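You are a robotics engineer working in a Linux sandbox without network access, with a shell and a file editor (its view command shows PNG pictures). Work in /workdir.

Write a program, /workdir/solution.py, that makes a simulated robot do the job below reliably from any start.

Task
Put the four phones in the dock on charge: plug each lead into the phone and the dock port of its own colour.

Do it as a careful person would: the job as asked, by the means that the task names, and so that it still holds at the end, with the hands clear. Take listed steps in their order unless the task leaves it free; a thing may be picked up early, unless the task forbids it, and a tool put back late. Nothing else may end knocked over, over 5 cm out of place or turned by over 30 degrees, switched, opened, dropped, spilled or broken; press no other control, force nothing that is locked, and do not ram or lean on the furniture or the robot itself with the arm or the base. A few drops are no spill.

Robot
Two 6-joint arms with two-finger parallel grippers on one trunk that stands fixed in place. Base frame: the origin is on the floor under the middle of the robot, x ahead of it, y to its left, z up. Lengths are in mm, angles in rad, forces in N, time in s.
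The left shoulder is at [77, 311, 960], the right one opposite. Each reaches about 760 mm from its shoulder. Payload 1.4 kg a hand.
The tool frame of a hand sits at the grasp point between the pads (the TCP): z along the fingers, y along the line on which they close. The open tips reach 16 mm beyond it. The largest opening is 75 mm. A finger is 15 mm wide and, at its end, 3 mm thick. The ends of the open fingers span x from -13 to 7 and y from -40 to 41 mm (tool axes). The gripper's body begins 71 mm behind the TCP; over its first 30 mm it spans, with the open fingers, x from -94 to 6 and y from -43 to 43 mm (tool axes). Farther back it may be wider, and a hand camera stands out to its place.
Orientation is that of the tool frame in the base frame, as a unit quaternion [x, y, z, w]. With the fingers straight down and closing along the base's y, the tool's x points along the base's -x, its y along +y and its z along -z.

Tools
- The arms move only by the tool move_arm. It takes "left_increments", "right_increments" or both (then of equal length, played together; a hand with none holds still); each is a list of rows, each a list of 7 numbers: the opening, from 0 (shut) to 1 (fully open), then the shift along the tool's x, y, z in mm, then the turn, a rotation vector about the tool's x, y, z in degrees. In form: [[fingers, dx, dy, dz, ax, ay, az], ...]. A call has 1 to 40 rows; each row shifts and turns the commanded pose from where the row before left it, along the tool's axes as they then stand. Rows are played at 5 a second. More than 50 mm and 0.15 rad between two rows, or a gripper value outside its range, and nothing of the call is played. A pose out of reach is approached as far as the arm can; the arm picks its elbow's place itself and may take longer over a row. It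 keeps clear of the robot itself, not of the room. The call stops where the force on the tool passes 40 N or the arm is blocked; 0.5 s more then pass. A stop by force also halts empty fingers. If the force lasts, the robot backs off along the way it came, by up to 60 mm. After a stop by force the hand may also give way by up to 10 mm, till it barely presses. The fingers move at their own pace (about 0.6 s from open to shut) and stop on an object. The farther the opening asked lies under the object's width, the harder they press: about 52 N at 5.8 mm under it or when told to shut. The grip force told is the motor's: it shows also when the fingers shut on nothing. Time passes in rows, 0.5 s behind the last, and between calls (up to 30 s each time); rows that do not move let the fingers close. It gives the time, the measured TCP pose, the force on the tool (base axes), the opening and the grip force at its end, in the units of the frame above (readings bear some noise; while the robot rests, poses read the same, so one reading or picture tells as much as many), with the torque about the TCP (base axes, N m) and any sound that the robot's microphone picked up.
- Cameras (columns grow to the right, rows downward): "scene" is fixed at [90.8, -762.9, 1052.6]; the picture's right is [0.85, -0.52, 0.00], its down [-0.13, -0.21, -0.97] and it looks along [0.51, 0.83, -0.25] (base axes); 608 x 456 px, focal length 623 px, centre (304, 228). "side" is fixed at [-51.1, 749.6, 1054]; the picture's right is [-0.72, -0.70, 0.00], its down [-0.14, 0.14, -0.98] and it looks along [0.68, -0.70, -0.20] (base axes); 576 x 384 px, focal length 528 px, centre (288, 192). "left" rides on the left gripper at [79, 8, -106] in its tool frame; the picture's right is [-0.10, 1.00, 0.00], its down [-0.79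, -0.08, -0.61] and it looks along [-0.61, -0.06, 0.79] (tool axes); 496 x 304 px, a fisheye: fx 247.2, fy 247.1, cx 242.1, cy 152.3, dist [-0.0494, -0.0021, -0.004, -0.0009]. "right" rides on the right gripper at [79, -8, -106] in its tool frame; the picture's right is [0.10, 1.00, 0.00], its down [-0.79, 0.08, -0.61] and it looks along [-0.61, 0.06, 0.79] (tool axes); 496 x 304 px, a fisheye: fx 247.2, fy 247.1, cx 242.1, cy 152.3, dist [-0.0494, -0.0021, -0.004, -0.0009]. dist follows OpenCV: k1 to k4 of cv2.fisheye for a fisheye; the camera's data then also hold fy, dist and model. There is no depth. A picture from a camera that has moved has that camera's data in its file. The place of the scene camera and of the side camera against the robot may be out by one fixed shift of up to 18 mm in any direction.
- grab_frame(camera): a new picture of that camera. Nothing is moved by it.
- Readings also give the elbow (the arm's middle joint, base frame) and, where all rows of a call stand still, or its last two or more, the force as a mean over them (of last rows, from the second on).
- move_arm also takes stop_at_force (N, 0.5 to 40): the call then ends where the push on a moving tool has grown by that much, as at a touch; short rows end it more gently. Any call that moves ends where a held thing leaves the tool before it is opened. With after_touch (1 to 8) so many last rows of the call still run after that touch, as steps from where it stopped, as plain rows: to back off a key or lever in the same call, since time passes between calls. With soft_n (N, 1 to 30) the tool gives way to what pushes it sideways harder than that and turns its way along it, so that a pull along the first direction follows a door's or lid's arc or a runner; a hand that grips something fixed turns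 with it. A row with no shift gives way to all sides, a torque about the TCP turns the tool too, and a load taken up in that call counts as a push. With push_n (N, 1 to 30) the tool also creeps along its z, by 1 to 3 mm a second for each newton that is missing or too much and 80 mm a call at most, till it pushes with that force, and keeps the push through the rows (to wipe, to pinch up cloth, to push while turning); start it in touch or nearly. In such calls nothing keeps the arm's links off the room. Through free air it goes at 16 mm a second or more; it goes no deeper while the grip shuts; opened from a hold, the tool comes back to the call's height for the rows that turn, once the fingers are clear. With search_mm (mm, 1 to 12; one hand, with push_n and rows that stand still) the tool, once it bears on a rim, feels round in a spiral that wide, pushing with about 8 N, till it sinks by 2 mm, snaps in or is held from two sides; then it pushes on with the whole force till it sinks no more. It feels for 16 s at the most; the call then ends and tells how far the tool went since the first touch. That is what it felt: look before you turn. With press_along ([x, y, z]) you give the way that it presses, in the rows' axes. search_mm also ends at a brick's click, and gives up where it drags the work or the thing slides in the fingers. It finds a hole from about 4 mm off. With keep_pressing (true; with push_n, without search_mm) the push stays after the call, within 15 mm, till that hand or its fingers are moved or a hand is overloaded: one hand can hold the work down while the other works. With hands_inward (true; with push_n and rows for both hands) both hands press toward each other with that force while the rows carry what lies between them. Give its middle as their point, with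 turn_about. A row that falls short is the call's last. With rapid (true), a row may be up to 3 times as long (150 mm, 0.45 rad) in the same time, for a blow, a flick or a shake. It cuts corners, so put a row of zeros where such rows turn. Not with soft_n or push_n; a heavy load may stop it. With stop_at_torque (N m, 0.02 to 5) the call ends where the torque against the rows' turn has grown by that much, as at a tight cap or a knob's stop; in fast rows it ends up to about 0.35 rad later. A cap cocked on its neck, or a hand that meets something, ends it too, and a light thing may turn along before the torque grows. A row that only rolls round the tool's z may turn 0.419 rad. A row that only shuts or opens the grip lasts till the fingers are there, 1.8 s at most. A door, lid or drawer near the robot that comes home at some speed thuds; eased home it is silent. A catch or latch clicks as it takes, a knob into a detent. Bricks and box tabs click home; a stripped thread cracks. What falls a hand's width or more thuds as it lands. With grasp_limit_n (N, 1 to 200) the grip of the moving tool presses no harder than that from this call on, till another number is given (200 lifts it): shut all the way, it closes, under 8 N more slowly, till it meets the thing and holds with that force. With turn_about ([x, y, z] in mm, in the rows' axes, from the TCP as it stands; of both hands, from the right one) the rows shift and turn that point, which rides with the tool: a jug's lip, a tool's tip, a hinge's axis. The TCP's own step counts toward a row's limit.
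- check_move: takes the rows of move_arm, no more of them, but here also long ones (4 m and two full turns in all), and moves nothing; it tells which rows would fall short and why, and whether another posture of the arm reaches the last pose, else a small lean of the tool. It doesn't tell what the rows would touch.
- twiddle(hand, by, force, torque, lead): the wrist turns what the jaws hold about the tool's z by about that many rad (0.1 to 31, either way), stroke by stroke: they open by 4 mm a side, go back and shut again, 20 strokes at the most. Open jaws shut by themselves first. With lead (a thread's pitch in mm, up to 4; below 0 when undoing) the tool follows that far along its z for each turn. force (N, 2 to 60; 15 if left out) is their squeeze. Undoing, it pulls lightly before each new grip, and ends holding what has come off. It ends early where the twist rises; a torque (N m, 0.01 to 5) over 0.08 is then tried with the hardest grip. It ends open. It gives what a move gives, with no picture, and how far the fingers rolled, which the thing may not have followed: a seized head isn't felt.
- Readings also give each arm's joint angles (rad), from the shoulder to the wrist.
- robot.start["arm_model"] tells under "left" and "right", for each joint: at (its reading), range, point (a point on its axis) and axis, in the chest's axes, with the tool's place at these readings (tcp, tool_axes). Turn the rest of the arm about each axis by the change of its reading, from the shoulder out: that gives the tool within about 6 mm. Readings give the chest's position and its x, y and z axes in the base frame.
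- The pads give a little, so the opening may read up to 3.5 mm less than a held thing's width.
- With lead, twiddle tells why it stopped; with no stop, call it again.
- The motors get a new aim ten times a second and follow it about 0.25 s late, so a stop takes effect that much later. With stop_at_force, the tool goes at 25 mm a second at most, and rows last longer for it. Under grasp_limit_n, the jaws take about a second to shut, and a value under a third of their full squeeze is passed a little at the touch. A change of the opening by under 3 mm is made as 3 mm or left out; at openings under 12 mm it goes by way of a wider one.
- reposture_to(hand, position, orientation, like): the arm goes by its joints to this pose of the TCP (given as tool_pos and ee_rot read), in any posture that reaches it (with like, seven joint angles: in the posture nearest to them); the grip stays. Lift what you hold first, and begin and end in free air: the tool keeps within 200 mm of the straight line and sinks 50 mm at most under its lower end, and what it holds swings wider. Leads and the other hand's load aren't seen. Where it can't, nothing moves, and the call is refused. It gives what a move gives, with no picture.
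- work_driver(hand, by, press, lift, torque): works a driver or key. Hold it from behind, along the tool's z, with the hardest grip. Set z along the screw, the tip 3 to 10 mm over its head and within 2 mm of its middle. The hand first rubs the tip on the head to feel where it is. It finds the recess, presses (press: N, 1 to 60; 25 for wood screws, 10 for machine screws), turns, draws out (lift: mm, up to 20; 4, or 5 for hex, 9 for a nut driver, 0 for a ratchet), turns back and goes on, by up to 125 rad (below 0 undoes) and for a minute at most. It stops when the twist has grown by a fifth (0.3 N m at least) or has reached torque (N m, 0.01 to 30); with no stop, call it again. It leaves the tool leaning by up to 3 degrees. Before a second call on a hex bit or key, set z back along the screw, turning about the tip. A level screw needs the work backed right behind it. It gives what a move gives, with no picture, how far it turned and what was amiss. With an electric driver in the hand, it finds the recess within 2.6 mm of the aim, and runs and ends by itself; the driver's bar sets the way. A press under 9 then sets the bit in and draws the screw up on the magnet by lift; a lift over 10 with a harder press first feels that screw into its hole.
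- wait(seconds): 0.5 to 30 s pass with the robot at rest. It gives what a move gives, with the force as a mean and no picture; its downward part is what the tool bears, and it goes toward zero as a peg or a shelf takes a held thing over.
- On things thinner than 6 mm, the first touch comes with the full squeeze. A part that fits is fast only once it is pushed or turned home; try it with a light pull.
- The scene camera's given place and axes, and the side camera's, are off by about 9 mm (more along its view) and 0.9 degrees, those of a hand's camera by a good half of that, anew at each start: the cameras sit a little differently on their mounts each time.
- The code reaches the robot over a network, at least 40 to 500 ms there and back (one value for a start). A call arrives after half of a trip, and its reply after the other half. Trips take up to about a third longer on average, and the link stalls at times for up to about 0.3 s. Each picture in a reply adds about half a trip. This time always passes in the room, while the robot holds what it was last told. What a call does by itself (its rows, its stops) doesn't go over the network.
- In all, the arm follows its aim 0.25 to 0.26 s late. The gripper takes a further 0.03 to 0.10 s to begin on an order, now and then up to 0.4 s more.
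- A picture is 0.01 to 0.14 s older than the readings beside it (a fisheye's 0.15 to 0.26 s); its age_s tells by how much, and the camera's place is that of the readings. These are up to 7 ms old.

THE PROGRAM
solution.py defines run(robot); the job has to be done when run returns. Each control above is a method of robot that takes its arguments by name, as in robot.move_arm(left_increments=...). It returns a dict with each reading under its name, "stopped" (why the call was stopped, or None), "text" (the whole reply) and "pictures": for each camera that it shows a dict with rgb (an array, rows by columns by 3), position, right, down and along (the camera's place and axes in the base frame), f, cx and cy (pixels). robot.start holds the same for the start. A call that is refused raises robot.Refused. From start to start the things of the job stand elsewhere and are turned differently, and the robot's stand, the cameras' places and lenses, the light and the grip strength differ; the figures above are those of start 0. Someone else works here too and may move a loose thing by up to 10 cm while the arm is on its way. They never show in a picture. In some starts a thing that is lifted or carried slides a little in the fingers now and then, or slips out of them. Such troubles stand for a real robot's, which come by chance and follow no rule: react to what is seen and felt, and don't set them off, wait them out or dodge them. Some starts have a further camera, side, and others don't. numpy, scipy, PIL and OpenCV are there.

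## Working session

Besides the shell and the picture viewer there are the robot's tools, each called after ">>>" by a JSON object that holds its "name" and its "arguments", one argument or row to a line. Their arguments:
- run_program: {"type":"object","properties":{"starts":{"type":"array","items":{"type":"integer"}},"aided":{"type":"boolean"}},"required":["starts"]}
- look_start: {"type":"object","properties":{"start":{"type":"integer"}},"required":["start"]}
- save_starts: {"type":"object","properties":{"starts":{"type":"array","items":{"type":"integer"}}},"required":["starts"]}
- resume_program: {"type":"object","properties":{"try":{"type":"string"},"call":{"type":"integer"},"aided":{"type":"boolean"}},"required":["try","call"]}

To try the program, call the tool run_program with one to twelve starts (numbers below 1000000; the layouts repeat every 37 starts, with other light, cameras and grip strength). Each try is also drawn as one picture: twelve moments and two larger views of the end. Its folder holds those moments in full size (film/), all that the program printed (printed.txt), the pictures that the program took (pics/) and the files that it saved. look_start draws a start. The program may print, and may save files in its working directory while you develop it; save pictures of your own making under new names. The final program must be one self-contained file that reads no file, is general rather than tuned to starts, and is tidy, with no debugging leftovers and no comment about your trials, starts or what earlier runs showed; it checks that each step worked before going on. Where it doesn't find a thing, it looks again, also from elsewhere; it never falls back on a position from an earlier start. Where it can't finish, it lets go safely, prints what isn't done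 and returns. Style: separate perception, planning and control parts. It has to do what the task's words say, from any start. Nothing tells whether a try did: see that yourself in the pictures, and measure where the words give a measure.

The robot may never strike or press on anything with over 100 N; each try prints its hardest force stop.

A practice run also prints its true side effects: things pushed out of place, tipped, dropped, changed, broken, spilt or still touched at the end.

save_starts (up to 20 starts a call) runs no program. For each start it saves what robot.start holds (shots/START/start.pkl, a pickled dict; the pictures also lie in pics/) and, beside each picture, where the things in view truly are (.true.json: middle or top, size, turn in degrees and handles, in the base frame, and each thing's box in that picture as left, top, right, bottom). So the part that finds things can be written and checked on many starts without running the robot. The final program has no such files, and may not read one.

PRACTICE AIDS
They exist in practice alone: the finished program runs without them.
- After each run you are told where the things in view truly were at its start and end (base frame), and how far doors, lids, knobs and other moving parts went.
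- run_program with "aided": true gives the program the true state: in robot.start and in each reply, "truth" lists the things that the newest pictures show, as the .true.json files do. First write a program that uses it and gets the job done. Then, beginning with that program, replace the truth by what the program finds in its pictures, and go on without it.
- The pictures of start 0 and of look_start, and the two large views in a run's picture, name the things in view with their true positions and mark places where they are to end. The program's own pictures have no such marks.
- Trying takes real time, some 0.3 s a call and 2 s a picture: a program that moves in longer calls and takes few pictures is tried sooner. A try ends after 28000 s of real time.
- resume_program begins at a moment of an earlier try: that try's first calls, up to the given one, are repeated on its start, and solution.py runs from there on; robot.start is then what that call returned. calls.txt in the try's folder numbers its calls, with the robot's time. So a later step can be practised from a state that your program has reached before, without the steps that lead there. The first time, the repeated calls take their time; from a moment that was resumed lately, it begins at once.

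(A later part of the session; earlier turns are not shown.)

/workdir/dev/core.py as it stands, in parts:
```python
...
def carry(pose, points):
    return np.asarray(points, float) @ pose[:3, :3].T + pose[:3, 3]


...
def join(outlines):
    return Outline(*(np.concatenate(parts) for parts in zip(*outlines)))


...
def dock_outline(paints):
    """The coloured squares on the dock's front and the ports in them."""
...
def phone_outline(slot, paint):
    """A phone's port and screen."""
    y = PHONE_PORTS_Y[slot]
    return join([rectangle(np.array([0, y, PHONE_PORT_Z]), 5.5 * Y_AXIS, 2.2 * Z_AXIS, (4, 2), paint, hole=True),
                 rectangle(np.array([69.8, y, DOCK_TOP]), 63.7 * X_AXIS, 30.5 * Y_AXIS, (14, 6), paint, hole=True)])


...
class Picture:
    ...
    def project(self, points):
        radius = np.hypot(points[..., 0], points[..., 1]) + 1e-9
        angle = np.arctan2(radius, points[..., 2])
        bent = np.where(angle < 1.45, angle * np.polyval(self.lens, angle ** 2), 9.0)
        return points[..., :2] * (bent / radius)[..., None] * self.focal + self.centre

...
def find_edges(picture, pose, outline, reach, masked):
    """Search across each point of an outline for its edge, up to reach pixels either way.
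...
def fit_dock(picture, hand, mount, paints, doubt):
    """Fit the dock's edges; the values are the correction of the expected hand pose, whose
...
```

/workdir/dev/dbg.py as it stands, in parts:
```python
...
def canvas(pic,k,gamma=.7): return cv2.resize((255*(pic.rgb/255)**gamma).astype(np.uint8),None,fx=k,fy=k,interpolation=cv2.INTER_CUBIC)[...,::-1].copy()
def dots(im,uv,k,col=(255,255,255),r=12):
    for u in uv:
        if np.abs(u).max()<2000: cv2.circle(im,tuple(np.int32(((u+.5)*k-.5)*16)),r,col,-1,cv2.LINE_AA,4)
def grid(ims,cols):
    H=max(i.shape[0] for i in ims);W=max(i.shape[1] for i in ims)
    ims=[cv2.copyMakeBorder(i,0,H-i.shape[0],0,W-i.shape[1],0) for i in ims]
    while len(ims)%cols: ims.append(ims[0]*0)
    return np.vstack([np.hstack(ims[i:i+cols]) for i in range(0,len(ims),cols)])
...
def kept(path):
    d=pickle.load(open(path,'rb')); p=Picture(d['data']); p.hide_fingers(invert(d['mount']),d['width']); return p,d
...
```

```bash
cd /workdir; tail -n2 runs/018_start*/out.txt; grep -v "look \|plugs \|touch\|grip " runs/018_start10/out.txt | cut -c1-200 | head -150
```

```text
==> runs/018_start1/out.txt <==
FINISHED 2 calls 1680 clock 2417.3
time 1101.1090803146362

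==> runs/018_start10/out.txt <==
FINISHED 4 calls 891 clock 1154.0
time 736.805499792099

==> runs/018_start3/out.txt <==
FINISHED 1 calls 934 clock 1263.0
time 659.2306439876556
20 located left [420.1  -1.8 720.1   2.7  -0.1   0.2   0.2   1.8   0.   -2.1] [-1.7  1.6 17.7]
40 located right [413.5   2.2 718.6   2.3  -0.    0.4   0.6   1.8  -2.1   3.7] [ 1.7 -0.2  2.5]
== connect 1 t 25
frozen job042 at call 42
56 picked wide w 14.8 [-0.8  0.  -0.  -0.2  0.   0. ] [0.86]
   57 carry [array([127., 295.,  22.]), array([127., 295.,  22.]), array([-23., 250.,  22.]), array([-23., 123.,  22.]), array([-23., 123.,  22.])]
64 hold [ 66.5 -84.   46.1  -0.4  -9.3  -0.3] [ 1.5  0.5 29. ]
   65 in hand [-0.4 -1.4  3. ] (array([-34., 124.,  20.]), 0, 91)
   77 lined up [-1.7  0.5  0.1  0.1 -0.  -0.2] (164, 0.88) [-0.1  0.8 -2. ] (array([-22.,  82.,  22.]), 1, 93)
       79 tip [ 0.   0.7  0.   0.1 -0.2  0.8] F [-4.5  2.3 -0.9] (array([-21.,  83.,  22.]), 1, 90)
       81 tip [ 1.4  0.3  0.1  0.3 -0.1  0.4] F [-5.1 -2.5 -2.6] (array([-20.,  82.,  22.]), 1, 90)
       83 tip [ 3.   0.2  0.1  0.4  0.1 -0.2] F [-9.2 -4.3 -8.3] (array([-18.,  82.,  22.]), 1, 90)
       85 tip [ 3.4  0.3  0.4  0.5  0.5 -0.1] F [-13.6  -0.4  -8.9] (array([-18.,  82.,  22.]), 1, 89)
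       86 heard: snap
   87 pushed True [-3.1  1.7  4.2] (array([-13.,  82.,  23.]), 0, 87)
96 seated wide purple 0.3 [0.59, 0.38, 0.29] {'wide': (array([-13.,  83.,  23.]), 0, 87), 'slim': (array([-53., 158.,   4.]), 64, 90)}
113 picked slim w 11.8 [-1.4  0.  -0.1 -0.2  0.3  0. ] [0.88]
   114 carry [array([-48., 168.,  42.]), array([-21.,  41.,  42.]), array([-21.,  41.,  35.])]
122 hold [  64.7 -166.    46.5   -0.2   -8.8    0.4] [ 1.1  0.2 28. ]
   123 in hand [0. 0. 0.] (array([-32.,  45.,  34.]), 0, 91)
   130 lined up [-2.3 -0.1  0.3  0.1 -0.  -0.1] (233, 0.82) [-1.4  1.3 -0.9] (array([-21.,  41.,  50.]), 0, 92)
       132 tip [-0.1  0.3  0.5 -0.   0.2 -0. ] F [-1.9 -1.9 -0.5] (array([-19.,  41.,  51.]), 0, 91)
       134 tip [0.7 0.6 0.6 0.1 0.3 0.1] F [-8.8 -1.7 -0.2] (array([-18.,  42.,  51.]), 0, 91)
       136 tip [1.9 0.5 0.5 0.5 0.2 0.1] F [-10.3  -3.2  -1.3] (array([-17.,  41.,  51.]), 1, 91)
       137 heard: snap
   138 pushed True [-1.4  1.9  2.5] (array([-13.,  42.,  51.]), 0, 91)
147 seated slim purple 0.2 [0.88, 0.59, 0.38] {'wide': (array([-13.,  82.,  22.]), 1, 89), 'slim': (array([-13.,  42.,  51.]), 0, 91)}
== connect 0 t 119
frozen job147 at call 147
165 picked wide w 14.8 [-1.8 -0.  -0.   0.2  0.1 -0. ] [0.77]
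   166 carry [array([125., 390.,  22.]), array([125., 390.,  22.]), array([-23., 250.,  22.]), array([-23., 205.,  22.]), array([-23., 205.,  22.])]
173 hold [ 62.2  -4.6  43.3  32.6 -20.2   0.2] [ 0.5 -0.4 27.4]
   174 in hand [0. 0. 0.] (array([-33., 205.,  22.]), 0, 91)
   179 lined up [-1.9 -0.4 -0.3 -0.1 -0.  -0.2] (97, 0.66) [ 0.9 -0.4 -0.5] (array([-22., 164.,  22.]), 0, 91)
       181 tip [-0.4 -0.1 -0.1 -0.   0.1  0.2] F [-1.8 -1.2 -2.1] (array([-21., 164.,  22.]), 0, 90)
       183 tip [ 2.9  0.3  0.3  0.4 -0.2  0.3] F [-7.5  0.3 -0.3] (array([-19., 164.,  22.]), 0, 90)
   184 pushed False [1.8 0.  1. ] (array([-21., 165.,  22.]), 0, 91)
   186 in hand [0. 0. 0.] (array([-35., 207.,  21.]), 0, 90)
   194 lined up [-2.2  0.1  0.1 -0.   0.3  0.2] (105, 0.7) [ 0.   0.  -0.6] (array([-23., 164.,  24.]), 0, 90)
       196 tip [-0.2 -0.9  0.1 -0.3 -0.2  0.5] F [-3.3  1.7 -0.1] (array([-21., 164.,  24.]), 0, 90)
       198 tip [ 3.   0.3  0.5  0.3 -0.1  0.4] F [-7.1 -0.9 -6.4] (array([-20., 164.,  23.]), 0, 88)
   199 pushed False [ 0.8 -0.3 -0.5] (array([-22., 163.,  23.]), 1, 86)
   201 in hand [-0.3 -1.9  7. ] (array([-37., 207.,  19.]), 0, 86)
   206 lined up [-0.8 -0.1  0.3  0.1 -0.3  0. ] (96, 0.66) [-4.   1.3  4.4] (array([-21., 164.,  20.]), 1, 94)
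       208 tip [ 3.   1.3  1.1  0.5 -0.6  0.4] F [-7.3  0.8  3.4] (array([-19., 164.,  20.]), 1, 94)
   209 pushed False [-2.9  1.7  1.7] (array([-20., 164.,  21.]), 1, 94)
   211 in hand [-0.3 -1.9  7. ] (array([-35., 206.,  20.]), 1, 86)
216 TROUBLE in sight_dock the dock is not where it was
225 put down [-40.6 165.    0.    0.1 -37.1  -0.2]
-- recover
260 picked wide w 14.8 [ 0.6  0.   0.1 -0.1 -0.3 -0. ] [0.6]
   261 carry [array([-16., 164.,  22.]), array([-23., 205.,  22.]), array([-23., 205.,  22.])]
265 TROUBLE in sight_dock the dock is not where it was
274 put down [-46.9 206.    0.   -0.1 -29.2   0.2]
-- recover
   !! 310 stopped in row 2 (left hand): the force on the tool passed its limit at 46 N (the readings are from after the stop); the commanded pose is now the measured one []
-- recover
   !! 353 stopped in row 1 (left hand): the force on the tool passed its limit at 40 N (the readings are from after the stop); the commanded pose is now the measured one []
353 TROUBLE in pick_up the left arm was held up
-- recover
       356 heard: thud
390 picked slim w 11.8 [-0.4  0.  -0.1 -0.1  0.3  0. ] [0.64, 0.61]
   391 carry [array([-42., 245.,  22.]), array([-21., 123.,  22.]), array([-21., 123.,  35.])]
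399 hold [ 64.2 -84.4  47.    0.1  -8.9  -0.3] [ 0.2  0.1 27.5]
   400 in hand [0.4 0.1 4. ] (array([-34., 126.,  32.]), 0, 91)
   420 lined up [-2.2  0.6  0.3  0.1  0.3  0.2] (183, 0.72) [ 0.6 -0.2  0.6] (array([-20., 123.,  50.]), 0, 95)
       422 tip [-0.7  0.5  0.3  0.3  0.  -0.1] F [-5.7  0.1 -1.5] (array([-19., 123.,  50.]), 0, 96)
       424 tip [ 0.1  0.6  0.   0.4 -0.1  0.1] F [-10.7  -0.3  -2.6] (array([-18., 124.,  50.]), 1, 96)
       426 tip [ 1.3  0.6 -0.   0.4 -0.2  0. ] F [-10.2  -2.   -2.1] (array([-16., 124.,  50.]), 1, 96)
   427 pushed False [-1.6  0.3 -2.2] (array([-17., 123.,  51.]), 1, 96)
   429 in hand [ 1.2  3.4 -5.5] (array([-17., 123.,  45.]), 2, 106)
   443 lined up [-2.1 -0.2 -0.  -0.1 -0.  -0.3] (195, 0.75) [ 1.4 -0.6 -0.4] (array([-21., 123.,  52.]), 0, 97)
       445 tip [-0.3 -1.3  1.2 -0.4 -0.   0.2] F [-4.1 -0.7 -1.1] (array([-19., 122.,  53.]), 0, 97)
       447 tip [-0.3 -1.2  1.  -0.3  0.4 -0. ] F [-9.8 -2.6 -0.2] (array([-19., 122.,  53.]), 0, 96)
       449 tip [-0.3 -1.   0.9 -0.1  0.5  0. ] F [-10.9  -4.2  -0.2] (array([-19., 122.,  53.]), 0, 96)
   450 pushed False [ 2.  -1.1 -1.1] (array([-20., 122.,  52.]), 0, 97)
   452 in hand [ 1.1  3.4 -6.5] (array([-35., 126.,  33.]), 0, 101)
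   459 lined up [-2.6  0.5 -0.6  0.2 -0.1  0.3] (194, 0.76) [-2.8  0.9 -0.2] (array([-21., 123.,  48.]), 0, 96)
       461 tip [-0.1  0.7  0.6  0.2 -0.1  0.2] F [-3.8 -0.2 -1. ] (array([-19., 124.,  49.]), 0, 96)
       463 tip [ 0.7  0.2  0.6  0.2  0.2 -0. ] F [-6.2 -0.5 -2.2] (array([-18., 123.,  49.]), 0, 95)
       465 tip [ 2.  -0.1  1.4  0.4  0.4 -0.3] F [-15.1  -0.5  -1.5] (array([-17., 123.,  50.]), 0, 95)
       467 tip [ 2.9 -0.1  1.2  0.4  0.4 -0.4] F [-13.5  -3.3  -1.3] (array([-16., 123.,  50.]), 0, 95)
       468 heard: snap
   469 pushed True [ 0.1 -1.3  4.6] (array([-13., 123.,  49.]), 0, 95)
478 seated slim yellow 0.6 [0.73, 0.39, 0.27] {'wide': (array([-36.,  85.,  13.]), -49, 63), 'slim': (array([-13., 123.,  50.]), 0, 95)}
== connect 2 t 401
frozen job478 at call 478
501 picked slim w 11.8 [ 0.3 -0.  -0.1  0.5  0.4 -0. ] [0.82, 0.74]
   502 carry [array([  85., -254.,   22.]), array([  85., -254.,   22.]), array([ -21., -250.,   22.]), array([-21., -41.,  22.]), array([-21., -41.,  35.])]
511 hold [ 67.1 165.9  50.4   0.1  -9.4   0.4] [-1.4 -0.3 26.3]
   512 in hand [0. 0. 0.] (array([-30., -38.,  32.]), 0, 90)
   534 lined up [-2.   0.1 -0.7 -0.   0.3 -0.1] (199, 0.7) [-5.1 -1.7  2.1] (array([-19., -41.,  50.]), 0, 93)
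       536 tip [-1.1 -0.5 -0.6  0.2  0.5 -0.3] F [-7.2 -0.9 -1.4] (array([-19., -42.,  50.]), 0, 93)
       538 tip [ 0.3 -1.   0.2  0.2  0.1  0.1] F [-8.2  3.8 -2.7] (array([-18., -42.,  51.]), 0, 93)
       540 tip [ 0.8 -1.1 -0.   0.3  0.4 -0.1] F [-15.7  -0.6  -2.4] (array([-17., -42.,  51.]), 0, 93)
   541 pushed False [-3.3 -2.2  0.5] (array([-18., -42.,  50.]), 0, 93)
   543 in hand [ 0.8  3.4 -8. ] (array([-20., -42.,  46.]), -1, 105)
   560 lined up [-2.8 -0.1 -0.7 -0.  -0.1 -0. ] (206, 0.71) [ 2.4  1.7 -0.8] (array([-22., -41.,  51.]), 0, 95)
       562 tip [-0.5  1.4  2.3  0.4  0.1 -0.1] F [-6.1 -2.7 -0.6] (array([-20., -40.,  54.]), 0, 95)
       564 tip [-0.4  1.2  1.5  0.3  0.3  0.1] F [-7.4  3.5 -0.2] (array([-20., -40.,  54.]), 0, 95)
       566 tip [-0.4  1.   1.4  0.2  0.7  0.2] F [-14.7  -0.7  -1.3] (array([-20., -40.,  54.]), 0, 94)
   567 pushed False [0.1 0.6 0.4] (array([-22., -41.,  52.]), 0, 95)
   569 in hand [ 0.8  3.4 -8. ] (array([-30., -38.,  38.]), 0, 102)
   578 lined up [-2.6  0.  -0.4  0.1  0.2  0.2] (203, 0.71) [-0.3 -0.6 -0.3] (array([-22., -41.,  48.]), 0, 95)
       580 tip [ 0.1  0.4  0.5 -0.  -0.1  0.1] F [-3.5  2.6 -0.3] (array([-19., -40.,  49.]), 0, 95)
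       582 tip [ 0.8  0.3  0.8 -0.1  0.5 -0.2] F [-7.4  0.9 -1.3] (array([-19., -40.,  50.]), 0, 95)
       584 tip [ 2.5  0.1  1.  -0.2  0.2 -0.5] F [-14.4  -0.9  -0.9] (array([-17., -41.,  50.]), 0, 95)
       586 tip [ 3.1 -0.1  0.7 -0.2  0.3 -0.4] F [-11.9   2.8   0.3] (array([-16., -41.,  49.]), 0, 95)
       587 heard: snap
   588 pushed True [-0.3  0.8  3.1] (array([-13., -41.,  50.]), 0, 95)
597 seated slim green 0.5 [0.84, 0.38, 0.31] {'wide': (array([ -61., -110.,    4.]), -73, 90), 'slim': (array([-13., -41.,  50.]), 0, 93)}
612 picked wide w 14.8 [-0.9  0.  -0.1 -0.   0.2  0. ] [0.66]
   613 carry [array([ -58., -122.,   22.]), array([ -23., -123.,   22.]), array([ -23., -123.,   22.])]
621 hold [66.3 85.8 45.6  0.3 -9.6  0.9] [ 1.9 -1.5 29.7]
   622 in hand [0. 0. 0.] (array([ -33., -121.,   23.]), -1, 91)
   630 lined up [-1.8 -0.4  0.2  0.1 -0.2  0. ] (129, 0.69) [-0.9 -0.1  0.3] (array([-24., -83.,  22.]), 0, 91)
       632 tip [ 0.  -0.2  0.1 -0.3 -0.2 -0.3] F [-4.7 -2.5 -1.2] (array([-22., -82.,  22.]), -1, 91)
       634 tip [ 1.4  0.   0.2 -0.4  0.  -0.4] F [-6.9 -0.7 -3.6] (array([-21., -82.,  22.]), -1, 91)
       636 tip [ 2.6  0.2  0.3 -0.6  0.2 -0.3] F [-12.7  -1.8  -4.8] (array([-20., -82.,  22.]), -1, 91)
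       638 tip [ 3.5  0.1  0.3 -0.5  0.2 -0.1] F [-14.8  -1.6  -4. ] (array([-19., -82.,  22.]), -1, 91)
       639 heard: snap
   640 pushed True [-2.5 -0.6  2.2] (array([-14., -82.,  22.]), 0, 89)
649 seated wide green 0.1 [0.47, 0.21, 0.26] {'wide': (array([-14., -82.,  22.]), 0, 89), 'slim': (array([-13., -41.,  50.]), 0, 92)}
== connect 3 t 574
frozen job649 at call 649
665 picked wide w 14.8 [-1.6  0.  -0.  -0.   0.   0. ] [0.74]
   666 carry [array([ 116., -296.,   22.]), array([ 116., -296.,   22.]), array([ -23., -250.,   22.]), array([ -23., -205.,   22.]), array([ -23., -205.,   22.])]
670 TROUBLE in sight_dock the dock is not where it was
680 put down [ -41.6 -202.2    0.    -0.   -30.1    0.1]
-- recover
707 picked slim w 11.8 [-2.  -0.   0.2  0.1 -0.8  0. ] [0.79]
   708 carry [array([  45., -320.,   22.]), array([  45., -320.,   22.]), array([ -21., -250.,   22.]), array([ -21., -123.,   22.]), array([ -21., -123.,   35.])]
716 hold [66.  84.6 48.3 -0.1 -9.2  0.9] [-1.8  1.5 25. ]
717 TROUBLE in sight_dock the dock is not where it was
726 put down [ -34.7 -120.7    0.     0.2  -29.    -0.4]
-- recover
759 picked slim w 11.8 [ 0.9 -0.   0.2  0.4 -0.7  0. ] [0.7, 0.88]
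   760 carry [array([ -18., -118.,   22.]), array([ -21., -123.,   22.]), array([ -21., -123.,   35.])]
768 hold [65.7 85.5 47.1 -0.1 -9.2  0.9] [-1.4  1.  28.1]
769 TROUBLE in sight_dock the dock is not where it was
778 put down [ -38.2 -120.7    0.     0.4  -29.2   -0.3]
-- recover
803 picked slim w 11.8 [-1.4  0.   0.1 -0.1 -0.4 -0. ] [0.82]
   804 carry [array([ -17., -120.,   22.]), array([ -21., -123.,   22.]), array([ -21., -123.,   35.])]
811 hold [66.  85.8 45.6  0.1 -9.2  0.7] [ 1.1 -0.3 29. ]
812 TROUBLE in sight_dock the dock is not where it was
821 put down [ -35.2 -121.7    0.     0.   -29.6   -0. ]
-- recover
853 picked slim w 11.8 [-0.1  0.   0.  -0.  -0.1 -0. ] [0.79, 0.82]
   854 carry [array([ -18., -121.,   22.]), array([ -21., -123.,   22.]), array([ -21., -123.,   35.])]
```

View /workdir/runs/018_start10/film.png

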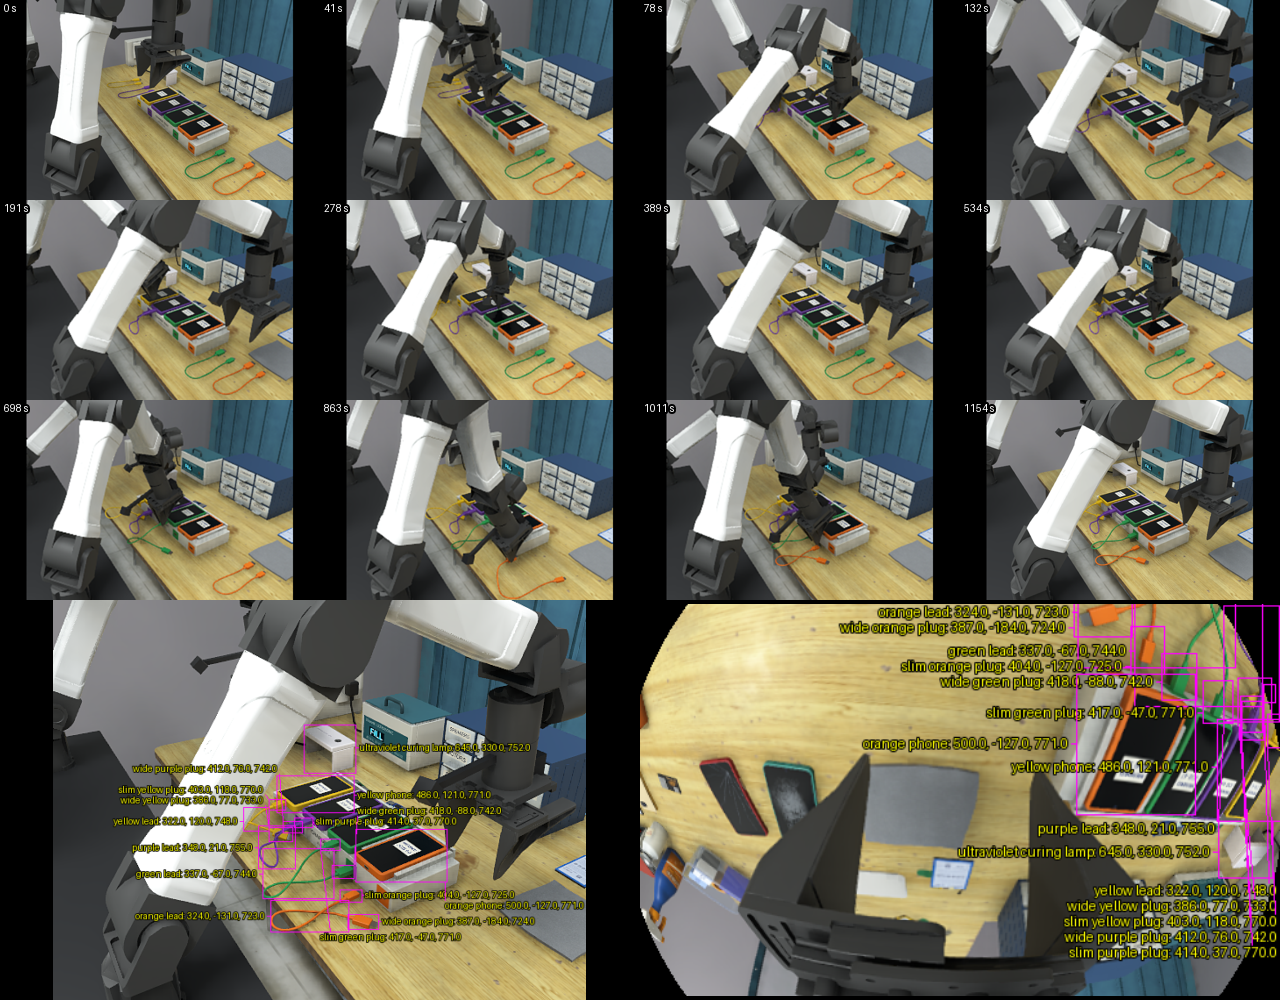

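```bash
cd /workdir; grep -v "look \|plugs \|touch\|grip " runs/018_start1/out.txt | cut -c1-170 | sed 's/array//g' | head -130
```

```text
20 located left [479.2  76.3 714.8   3.    0.2   0.3   0.4  -2.    1.9   0.5] [-0.4 -3.1  2.9]
40 located right [479.3  73.3 708.5   2.6   0.3   0.8   0.6  -2.7   0.7   4. ] [ 0.1 -0.4 -2.6]
== connect 1 t 24
frozen job042 at call 42
56 picked wide w 14.6 [-1.4 -0.  -0.   0.3  0.1 -0. ] [0.74]
   57 carry [([163., 261.,  22.]), ([163., 261.,  22.]), ([-23., 250.,  22.]), ([-23., 123.,  22.]), ([-23., 123.,  22.])]
66 hold [ 40.1 -87.   40.4  28.9 -33.   -0.4] [-1.4 -1.4 26.6]
   67 in hand [-0.4 -1.1  1. ] (([-33., 124.,  22.]), 0, 91)
   71 lined up [-2.2 -0.3 -0.2 -0.  -0.5 -0.1] (173, 0.92) [-0.9  0.5  0.1] (([-24.,  82.,  22.]), -1, 92)
       73 tip [-0.3  0.5 -0.5  0.1 -0.   0.6] F [-3.9  0.6 -2.5] (([-22.,  83.,  22.]), 0, 91)
       75 tip [ 1.6  0.4 -0.6  0.3  0.1  0.7] F [-7.6  0.1 -2.4] (([-20.,  83.,  22.]), 0, 91)
       77 tip [ 3.2  0.2 -0.5  0.4  0.1  0.3] F [-12.    0.1  -6.1] (([-19.,  83.,  22.]), 0, 91)
       79 tip [ 3.9  0.2 -0.5  0.4  0.2  0.5] F [-16.2  -2.2  -5.8] (([-18.,  83.,  22.]), 0, 90)
       81 tip [ 4.4  0.2 -0.3  0.4  0.3  0.3] F [-15.2  -1.3  -7.5] (([-18.,  81.,  22.]), 1, 90)
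       82 heard: snap
   83 pushed True [ 0.4 -0.3  3.1] (([-14.,  82.,  23.]), 0, 88)
92 seated wide purple 0.2 [0.48, 0.13, 0.13] {'wide': (([-14.,  81.,  23.]), 0, 88), 'slim': (([-41., 141.,   4.]), 64, 90)}
107 picked slim w 11.7 [-0.8  0.  -0.2 -0.6  0.5  0. ] [0.76]
   108 carry [([-32., 150.,  42.]), ([-21.,  41.,  42.]), ([-21.,  41.,  35.])]
112 TROUBLE in sight_dock the dock is not where it was
120 put down [-39.8  43.    0.   -0.9 -30.5   1.2]
-- recover
158 TROUBLE in pick_up the plug is not between the fingers
-- recover
== connect 0 t 161
frozen job208 at call 208
223 picked wide w 14.8 [-1.5  0.  -0.  -0.   0.1  0. ] [0.77]
   224 carry [([ 60., 382.,  22.]), ([ 60., 382.,  22.]), ([-23., 250.,  22.]), ([-23., 205.,  22.]), ([-23., 205.,  22.])]
232 hold [ 41.5  -7.7  39.1  34.8 -32.4  -0.3] [-4.1 -2.2 26.2]
   233 in hand [0. 0. 0.] (([-36., 205.,  22.]), 0, 90)
   254 lined up [-1.9 -0.7 -0.1 -0.1 -0.1 -0.3] (115, 0.73) [-3.5 -1.1  7.5] (([-23., 162.,  21.]), 0, 90)
       256 tip [ 0.6 -0.5 -0.  -0.3  0.  -0.1] F [-8.4 -0.9  5.2] (([-21., 163.,  22.]), 0, 90)
       258 tip [ 2.4 -0.4  0.1 -0.1  0.3  0.1] F [-12.   -0.9   1.4] (([-20., 163.,  22.]), 0, 90)
       260 tip [ 3.1 -0.3 -0.  -0.2  0.3 -0.2] F [-14.4  -0.8   0.4] (([-19., 163.,  22.]), 0, 90)
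       262 tip [ 3.5 -0.3  0.  -0.1  0.5 -0.2] F [-16.2  -1.1  -0.5] (([-19., 163.,  22.]), 0, 90)
       263 heard: snap
   264 pushed True [-3.3 -0.2  9.4] (([-14., 163.,  23.]), 0, 88)
273 seated wide yellow 0.1 [0.51, 0.29, 0.26] {'wide': (([-14., 163.,  23.]), 0, 88), 'slim': (([-65., 252.,   4.]), 71, 90)}
287 picked slim w 11.7 [-1.2  0.   0.  -0.4 -0.  -0. ] [0.61]
   288 carry [([-59., 266.,  42.]), ([-21., 123.,  42.]), ([-21., 123.,  35.])]
293 TROUBLE in sight_dock the dock is not where it was
303 put down [-41.2 124.3   0.    0.1 -30.    0.6]
-- recover
== connect 2 t 255
frozen job317 at call 317
348 picked wide w 14.8 [-0.1 -0.   0.   0.3 -0.1  0. ] [0.57, 0.57, 0.6]
   349 carry [([ 106., -237.,   22.]), ([ 106., -250.,   22.]), ([ -23., -250.,   22.]), ([ -23., -123.,   22.]), ([ -23., -123.,   22.])]
357 hold [66.  83.6 45.9 -0.2 -9.3  0.9] [-1.8  1.5 29.3]
   358 in hand [0. 0. 0.] (([ -21., -146.,   19.]), 0, 99)
   383 lined up [-3.1  0.3  0.1  0.   0.4 -0.1] (142, 0.69) [-2.2  1.6 -3.3] (([-21., -82.,  19.]), 0, 98)
       385 tip [-2.9  0.3  0.2  0.2  0.5 -0.2] F [-12.6  -3.9  -2.4] (([-20., -82.,  19.]), 0, 98)
       387 tip [-1.7  0.1  0.6  0.2  0.3 -0.3] F [-17.8  -2.5  -1.6] (([-19., -82.,  19.]), 0, 97)
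       389 tip [-0.9  0.   0.9  0.2  0.3 -0.2] F [-20.4  -1.9  -5.1] (([-19., -82.,  19.]), 0, 97)
   390 pushed False [-6.1 -2.3 -1.1] (([-19., -82.,  19.]), 0, 97)
   392 in hand [-2.4 -6.  12.5] (([-19., -83.,  22.]), 4, 89)
392 TROUBLE in examine_plug the plug has tipped in the fingers
   !! 403 stopped in row 1 (right hand): the force on the tool passed its limit at 40 N (the readings are from after the stop); the commanded pose is now the measured one
403 TROUBLE in put_down the right arm was held up
-- recover
426 TROUBLE in pick_up the plug is not between the fingers
-- recover
447 TROUBLE in pick_up the plug is not between the fingers
-- recover
469 TROUBLE in pick_up the plug is not between the fingers
-- recover
489 TROUBLE in pick_up the plug is not between the fingers
-- recover
== connect 3 t 408
frozen job497 at call 497
512 TROUBLE in pick_up the plug is not between the fingers
-- recover
535 TROUBLE in pick_up the plug is not between the fingers
-- recover
573 picked wide w 14.8 [-1.4  0.  -0.1 -0.1  0.3  0. ] [0.57, 0.66, 0.71]
   574 carry [([  41., -368.,   22.]), ([  41., -368.,   22.]), ([ -23., -250.,   22.]), ([ -23., -205.,   22.]), ([ -23., -205.,   22.])]
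582 hold [ 64.1   5.   43.9 -27.2 -20.5   0.4] [-1.4  0.5 27.2]
583 TROUBLE in sight_dock the dock is not where it was
593 put down [ -46.1 -208.5    0.     0.9  -29.5   -1. ]
-- recover
630 picked slim w 11.7 [-1.2 -0.  -0.1  0.5  0.5 -0. ] [0.7, 0.79]
   631 carry [([  -3., -381.,   22.]), ([  -3., -381.,   22.]), ([ -21., -250.,   22.]), ([ -21., -123.,   22.]), ([ -21., -123.,   35.])]
640 hold [66.8 83.9 47.5 -0.2 -9.5  0.4] [-0.3 -0.1 28.4]
   641 in hand [ 0.1 -1.1  7.5] (([ -32., -128.,   28.]), 1, 89)
   653 lined up [-0.5 -0.2  0.4 -0.1 -0.1  0.1] (174, 0.68) [-2.7 -2.6 -0.9] (([ -16., -123.,   49.]), 0, 99)
       655 tip [ 2.4  0.1  2.8 -0.4 -1.  -0.1] F [-1.3  0.1 -0.8] (([ -13., -123.,   52.]), 0, 99)
       657 tip [ 2.  -0.   2.2 -0.2 -0.5  0.2] F [-10.8  -1.9  -0.4] (([ -13., -123.,   51.]), 0, 98)
       659 tip [ 2.1 -0.3  1.1 -0.2  0.1  0.1] F [-12.9   2.7  -2. ] (([ -13., -123.,   50.]), 0, 98)
       661 tip [ 3.2 -0.6  1.8 -0.3  0.1  0.3] F [-18.3   0.9  -2.3] (([ -13., -123.,   50.]), 0, 98)
   662 pushed False [ 1.7 -0.1 -0.9] (([ -15., -124.,   51.]), 0, 99)
   664 in hand [ 0.1 -0.5  4.5] (([ -37., -130.,   28.]), 1, 90)
   672 lined up [-1.9 -0.   0.2  0.1 -0.1  0.2] (180, 0.68) [ 1.4  1.3 -2.1] (([ -17., -123.,   51.]), 0, 95)
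       674 tip [ 1.9 -0.9  0.6 -0.4 -0.4 -0.1] F [-2.3 -0.5 -0.2] (([ -14., -124.,   51.]), 0, 95)
       676 tip [ 2.  -1.  -0.5 -0.4  0.2 -0.3] F [-11.2  -0.9  -0.8] (([ -14., -124.,   50.]), 0, 95)
       678 tip [ 2.  -1.1 -0.8 -0.5  0.6 -0.3] F [-15.3  -2.7  -0.1] (([ -14., -124.,   50.]), 0, 94)
       680 tip [ 2.  -1.1  0.2 -0.5  0.7 -0.5] F [-18.6  -3.2  -0.3] (([ -14., -124.,   51.]), 0, 94)
       682 tip [ 2.  -1.1 -0.2 -0.5  0.6 -0.5] F [-22.1  -3.   -1.9] (([ -13., -124.,   51.]), 0, 94)
   !! 683 stopped in row 9 (left hand): the force on the tool passed its limit at 40 N (the readings are from after the stop); the commanded pose is now the measured one 
683 TROUBLE in push_in the right arm was held up
695 put down [ -34.4 -127.3    0.     1.2  -31.6   -1.6]
-- recover
749 seated wide purple 0.4 [0.68, 0.26, 0.35] {'wide': (([-13.,  82.,  21.]), 0, 92), 'slim': (([-39.,  54.,   8.]), -23, 77)}
752 seated wide yellow 0.6 [1.0, 0.46, 0.4] {'wide': (([-13., 164.,  21.]), 1, 92), 'slim': (([-43., 134.,   8.]), -26, 80)}
== connect 1 t 602
frozen job756 at call 756
== connect 0 t 604
frozen job759 at call 759
== connect 2 t 607
frozen job765 at call 765
832 TROUBLE in pick_up the plug is not between the fingers
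-- recover
896 TROUBLE in pick_up the plug is not between the fingers
-- recover
986 TROUBLE in pick_up the plug is not between the fingers
-- recover
1142 TROUBLE in pick_up the plug is not between the fingers
-- recover
1183 TROUBLE in pick_up the plug is not between the fingers
-- recover
== connect 3 t 835
frozen job1193 at call 1193
1246 seated wide purple 0.5 [0.71, 0.32, 0.29] {'wide': (([-13.,  82.,  21.]), 0, 92), 'slim': (([-39.,  54.,   8.]), -23, 77)}
1249 seated wide yellow 0.2 [0.89, 0.49, 0.37] {'wide': (([-13., 164.,  21.]), 1, 92), 'slim': (([-43., 134.,   8.]), -26, 80)}
== connect 1 t 868
frozen job1253 at call 1253
== connect 0 t 870
frozen job1256 at call 1256
      check 1270 left hand would fall short: row 2 (row 2: joint 4 at its end (1 is at the shoulder); short by 3.0 mm and 0.035 rad; no clear posture reaches the last pos
== connect 2 t 897
frozen job1306 at call 1306
1339 TROUBLE in pick_up the plug is not between the fingers
```

```bash
cd /workdir; grep -v "look \|plugs \|grip " runs/018_start3/out.txt | cut -c1-170 | sed 's/array//g' | sed -n 1,400p | grep -v " tip " | head -90
```

```text
20 located left [375.7 122.3 714.1  -2.8  -0.    0.3   0.4  -2.   -1.4   1.8] [-0.7 -0.2 -9.4]
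40 located right [372.6 129.2 713.1  -2.6  -0.    1.2  -0.1  -1.1  -1.3   0.5] [-4.  -0.7  7.6]
== connect 1 t 25
frozen job042 at call 42
   54 touch [101.5 254.2   1.1   6.  -30.2  -0.2] aim [102.3 254.5] [-3.8 -0.1 13.7]
56 picked wide w 14.6 [-0.6 -0.  -0.1  0.1  0.2 -0. ] [0.71]
   57 carry [([124., 260.,  22.]), ([124., 260.,  22.]), ([-23., 250.,  22.]), ([-23., 123.,  22.]), ([-23., 123.,  22.])]
66 hold [ 66.9 -85.1  47.1   0.2  -9.2  -1. ] [ 0.3 -0.3 28. ]
   67 in hand [-0.5 -1.9  3.5] (([-36., 124.,  20.]), 1, 90)
   77 lined up [-2.   0.1  0.3  0.  -0.2  0.2] (168, 0.88) [-0.9  1.6 -0.4] (([-23.,  81.,  22.]), 1, 91)
       86 heard: snap
   87 pushed True [-7.5  2.1 11.5] (([-14.,  82.,  22.]), 1, 88)
96 seated wide purple -2.0 [0.83, 0.74, 0.29] {'wide': (([-14.,  82.,  22.]), 0, 89), 'slim': (([-46., 143.,   4.]), 61, 90)}
   107 touch [-47.  137.9   1.3  59.2 -30.5   0.2] aim [-47.3 138. ] [-4.9 -2.4 14.9]
   115 touch [-49.3 137.5   1.2  59.3 -30.2   0.2] aim [-49.  136.5] [-3.6 -1.  14.5]
117 picked slim w 11.8 [-1.3  0.  -0.3 -0.3  0.9  0. ] [0.85, 0.91]
   118 carry [([-40., 154.,  42.]), ([-21.,  41.,  42.]), ([-21.,  41.,  35.])]
126 hold [  67.  -166.1   47.     0.1   -9.3   -0.7] [-0.9 -0.7 27.6]
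   127 in hand [0. 0. 0.] (([-33.,  43.,  34.]), 1, 91)
   146 lined up [-2.1  0.6 -0.2 -0.1 -0.   0.5] (230, 0.8) [-2.   0.7 -1. ] (([-20.,  41.,  50.]), 0, 95)
   153 pushed False [-0.4  0.1 -0.2] (([-17.,  40.,  52.]), 1, 95)
   155 in hand [ 0.7  2.8 -6. ] (([-19.,  39.,  46.]), 1, 105)
   166 lined up [-1.8 -0.6 -0.1 -0.  -0.3  0.2] (250, 0.86) [ 1.9 -1.1 -1.8] (([-21.,  40.,  51.]), 0, 98)
   173 pushed False [-1.3  0.6  1.7] (([-20.,  40.,  52.]), 0, 98)
   175 in hand [ 0.7  2.8 -6. ] (([-33.,  41.,  37.]), 0, 103)
   183 lined up [-2.6 -0.   0.1 -0.2  0.1 -0.3] (251, 0.87) [-3.2  0.9  3.1] (([-21.,  40.,  48.]), 0, 97)
       192 heard: snap
   193 pushed True [-3.3  1.2  9.7] (([-14.,  42.,  49.]), 0, 97)
202 seated slim purple 0.7 [0.79, 0.36, 0.3] {'wide': (([-14.,  81.,  22.]), 2, 90), 'slim': (([-14.,  42.,  50.]), 0, 95)}
== connect 0 t 200
frozen job202 at call 202
206 plan pull (([ -3.9, 339.8,   0. ,  11.8]), np.float64(50.0))
   213 touch [ -4.4 340.6   0.8  11.7 -30.2   0. ] aim [ -4.1 340.8] [-5.5 -3.1 17.4]
   220 touch [ -3.1 341.2   1.   11.6 -30.4   0.3] aim [ -3.5 341.3] [-7.  -2.2 14.8]
   !! 221 stopped in row 1 (left hand): the force on the tool passed its limit at 40 N (the readings are from after the stop); the commanded pose is now the measured one 
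221 TROUBLE in put_down the left arm was held up
-- recover
233 plan pull (([ -3. , 343.1,   0. ,  11.6]), np.float64(50.0))
   240 touch [ -3.7 342.7   1.   11.8 -29.8  -0.4] aim [ -3.  343.1] [-9.5 -4.9 20.4]
   !! 241 stopped in row 1 (left hand): the force on the tool passed its limit at 40 N (the readings are from after the stop); the commanded pose is now the measured one 
241 TROUBLE in pull_cord the left arm was held up
-- recover
       244 heard: thud
253 plan pull (([-15.4, 379.1,   0. ,  -4.8]), np.float64(50.0))
   261 touch [-15.5 378.2   1.1  -9.5 -30.1  -0.3] aim [-15.5 378.1] [-2.2 -0.7  7. ]
   268 touch [-15.2 377.7   0.9  -9.9 -30.5   0.3] aim [-14.4 378.7] [-5.  -2.3 10.6]
270 put down [-14.4 378.7   0.   -9.8 -30.5   0.2]
270 TROUBLE in pull_cord the fingers missed the cord
-- recover
   295 touch [ 17.8 371.7   1.1   1.2 -30.1  -0. ] aim [ 17.1 372.4] [-5.3 -1.4  8.4]
   302 touch [ 14.3 371.7   1.1  -0.4 -29.9   0.2] aim [ 14.5 372. ] [-5.7 -2.8 10.2]
304 picked wide w 14.6 [-1.6  0.   0.1 -0.1 -0.2 -0. ] [0.57, 0.83]
   305 carry [([ 36., 373.,  22.]), ([ 36., 373.,  22.]), ([-23., 250.,  22.]), ([-23., 205.,  22.]), ([-23., 205.,  22.])]
314 hold [ 42.4  -8.1  40.4  50.7 -32.4   0.2] [-1.  -0.8 25.6]
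   315 in hand [ 0.1 -1.3  7.5] (([-36., 204.,  18.]), 1, 90)
   336 lined up [-3.1 -0.3  0.2  0.   0.1  0.1] (132, 0.71) [-4.3  0.4 -1.1] (([-24., 163.,  20.]), 1, 94)
   343 pushed False [ 0.4 -0.5 -2. ] (([-20., 163.,  22.]), 1, 90)
   345 in hand [-0.8 -3.9 12.5] (([-38., 202.,  17.]), 0, 83)
345 TROUBLE in examine_plug the plug has tipped in the fingers
   353 touch [-42.4 202.3   1.4  -0.1 -30.3  -0.4] aim [-46.2 201.9] [-6.6 -0.8 18.1]
355 put down [-46.2 201.9   0.    0.  -29.6  -0.4]
-- recover
   387 touch [-41.9 202.8   0.8  -0.7 -30.   -0.1] aim [-41.4 202.6] [-10.5  -0.9  32.3]
   !! 394 stopped in row 2 (left hand): the force on the tool passed its limit at 44 N (the readings are from after the stop); the commanded pose is now the measured one 
394 TROUBLE in touch_bench the left arm was held up
-- recover
== connect 2 t 333
frozen job402 at call 402
   416 touch [ 132.  -260.5   -1.     8.6  -29.9   -0.2] aim [ 132.4 -260.9] [-0.5  0.1  5. ]
418 picked slim w 11.8 [-0.8 -0.   0.   0.2 -0.1  0. ] [0.7]
   419 carry [([ 151., -258.,   22.]), ([ 151., -258.,   22.]), ([ -21., -250.,   22.]), ([-21., -41.,  22.]), ([-21., -41.,  35.])]
427 hold [ 65.9 163.   51.3   0.1  -9.7  -0.4] [-1.6  0.3 27.9]
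   428 in hand [0. 0. 0.] (([-28., -42.,  27.]), 0, 91)
   433 lined up [-3.   0.4  0.5  0.4  0.1  0.2] (222, 0.79) [-0.8  0.3 -1.1] (([-21., -41.,  51.]), 1, 91)
   !! 446 stopped in row 14 (left hand): the force on the tool passed its limit at 40 N (the readings are from after the stop); the commanded pose is now the measured one
446 TROUBLE in push_in the right arm was held up
   454 touch [-32.6 -50.    3.6   1.9 -27.9  -2.7] aim [-32.9 -50.4] [-1.7 -3.6  8.2]
456 put down [-32.9 -50.4   0.    1.7 -27.9  -2.5]
-- recover
== connect 3 t 434
frozen job521 at call 521
   !! 547 stopped in row 3 (right hand): the force on the tool passed its limit at 41 N (the readings are from after the stop); the commanded pose is now the measured one
547 TROUBLE in touch_bench the right arm was held up
-- recover
627 located left [388.7 114.1 708.    0.6  -0.1   1.7  -0.3  -1.9  -1.9   2.1] [-0.6 -0.2 -9.4]
647 located right [383.  122.2 715.1  -0.5  -0.1   0.3   0.7  -0.9  -1.9   1.1] [-3.9 -0.7  7.6]
   672 touch [ -50.8 -311.4   -2.6   28.6  -30.     0.4] aim [ -50.1 -311.7] [-13.   -5.1  33.2]
   !! 674 stopped in row 1 (right hand): the force on the tool passed its limit at 40 N (the readings are from after the stop); the commanded pose is now the measured one
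674 TROUBLE in pick_up the right arm was held up
-- recover
```

View /workdir/runs/018_start3/film.png

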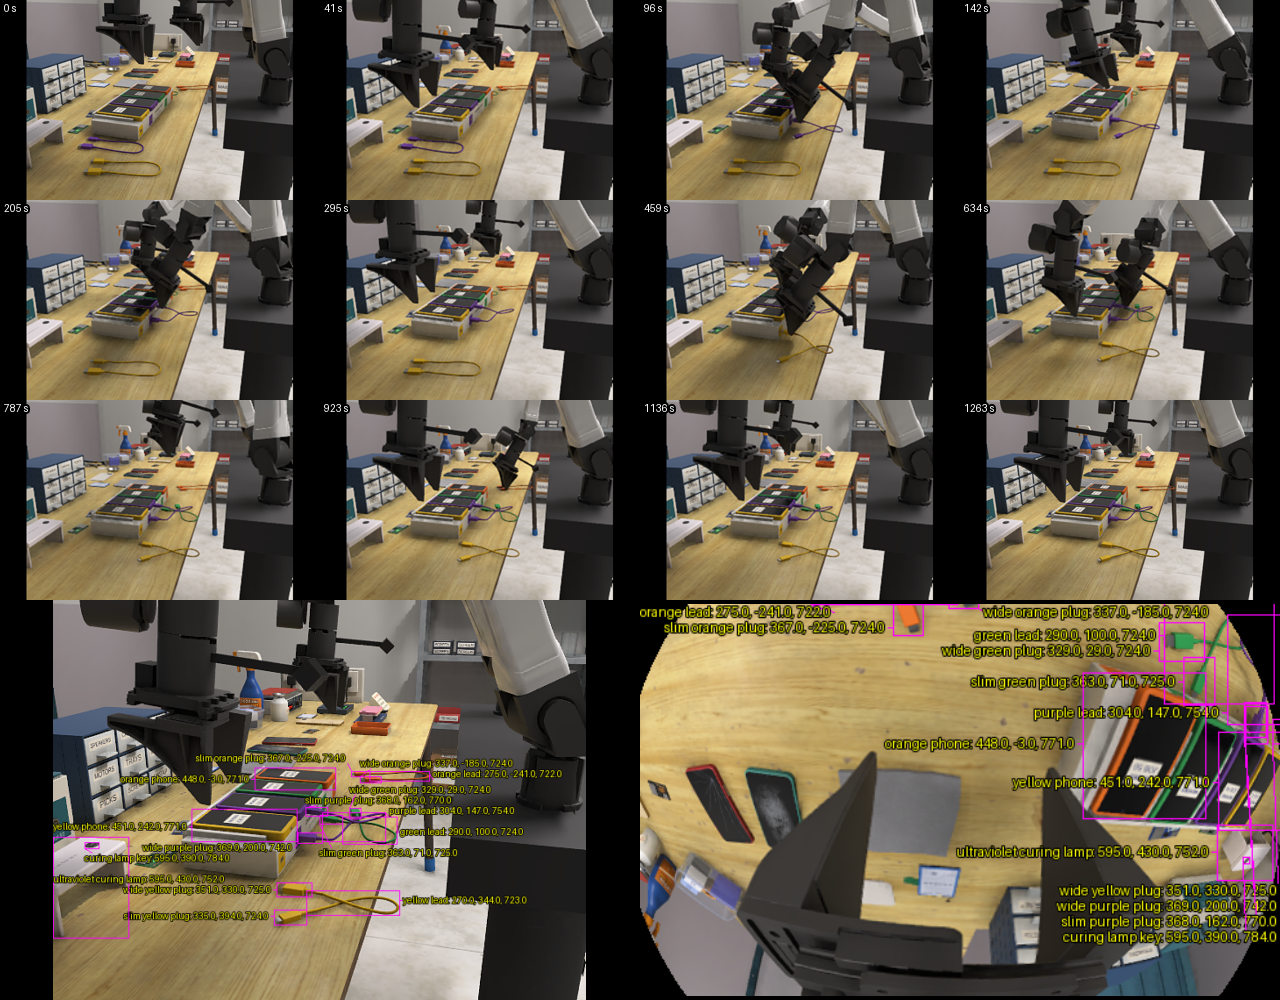

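```bash
cd /workdir; cat > dev/w1.py <<'EOF'
from dbg import *
L=[('10',216,'left'),('10',265,'right'),('10',670,'left'),('10',717,'right'),('1',112,'right'),('1',293,'right'),('1',583,'right'),('10',183,'left'),('10',891-4,'right')]
ims=[]
for s,n,side in L:
    f=sorted(glob.glob(f'/workdir/runs/018_start{s}/*_*t.pkl'),key=lambda f:abs(int(f.split('/')[-1].split('_')[0])-n))[0]
    p,d=kept(f)
    paints=(0,1,2,3)
    fit=fit_dock(p,d['hand'],d['mount'],paints,np.diag([1,1,1,.3,.3,.3])**2*2)
    print(f[14:],d['sighted'],fit.inliers,round(fit.share,2),fit.values)
    o=join([dock_outline(paints)]+[phone_outline(k,k) for k in range(4)])
    fo,a,g,se=find_edges(p,fit.pose,o,1.5,True)
    im=canvas(p,1.3); uv=p.project(carry(fit.pose,o.points))
    dots(im,uv[g],1.3,(0,255,0),14); dots(im,uv[se&~g],1.3,(0,0,255),14); ims.append(im)
cv2.imwrite('/workdir/v/w1.png',grid(ims,3))
EOF
cd dev; python w1.py
```

```text
018_start10/216_left.pkl False 86 0.61 [-1.04 -0.03  1.06  0.1  -0.02  0.25]
018_start10/265_right.pkl False 78 0.6 [ 0.42 -0.   -0.07  0.64 -0.53 -0.27]
018_start10/670_left.pkl False 53 0.52 [ 1.14  1.23 -0.28  0.62 -0.83 -0.1 ]
018_start10/717_right.pkl False 154 0.63 [-0.31  0.43  0.71  0.37  0.15 -0.1 ]
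018_start1/112_right.pkl False 96 0.52 [-1.52  0.64  0.55  0.13 -0.23 -0.12]
018_start1/293_right.pkl False 149 0.56 [-0.23  0.36 -0.35  0.18  0.35  0.04]
018_start1/583_right.pkl False 112 0.62 [-1.17 -0.48  0.7  -0.24  0.76 -0.34]
018_start10/183_left.pkl False 92 0.63 [ 1.36 -0.23 -0.35  0.05  0.26  0.21]
018_start10/889_left.pkl False 111 0.63 [-1.17 -1.05  2.49  0.18 -0.47 -0.28]
```

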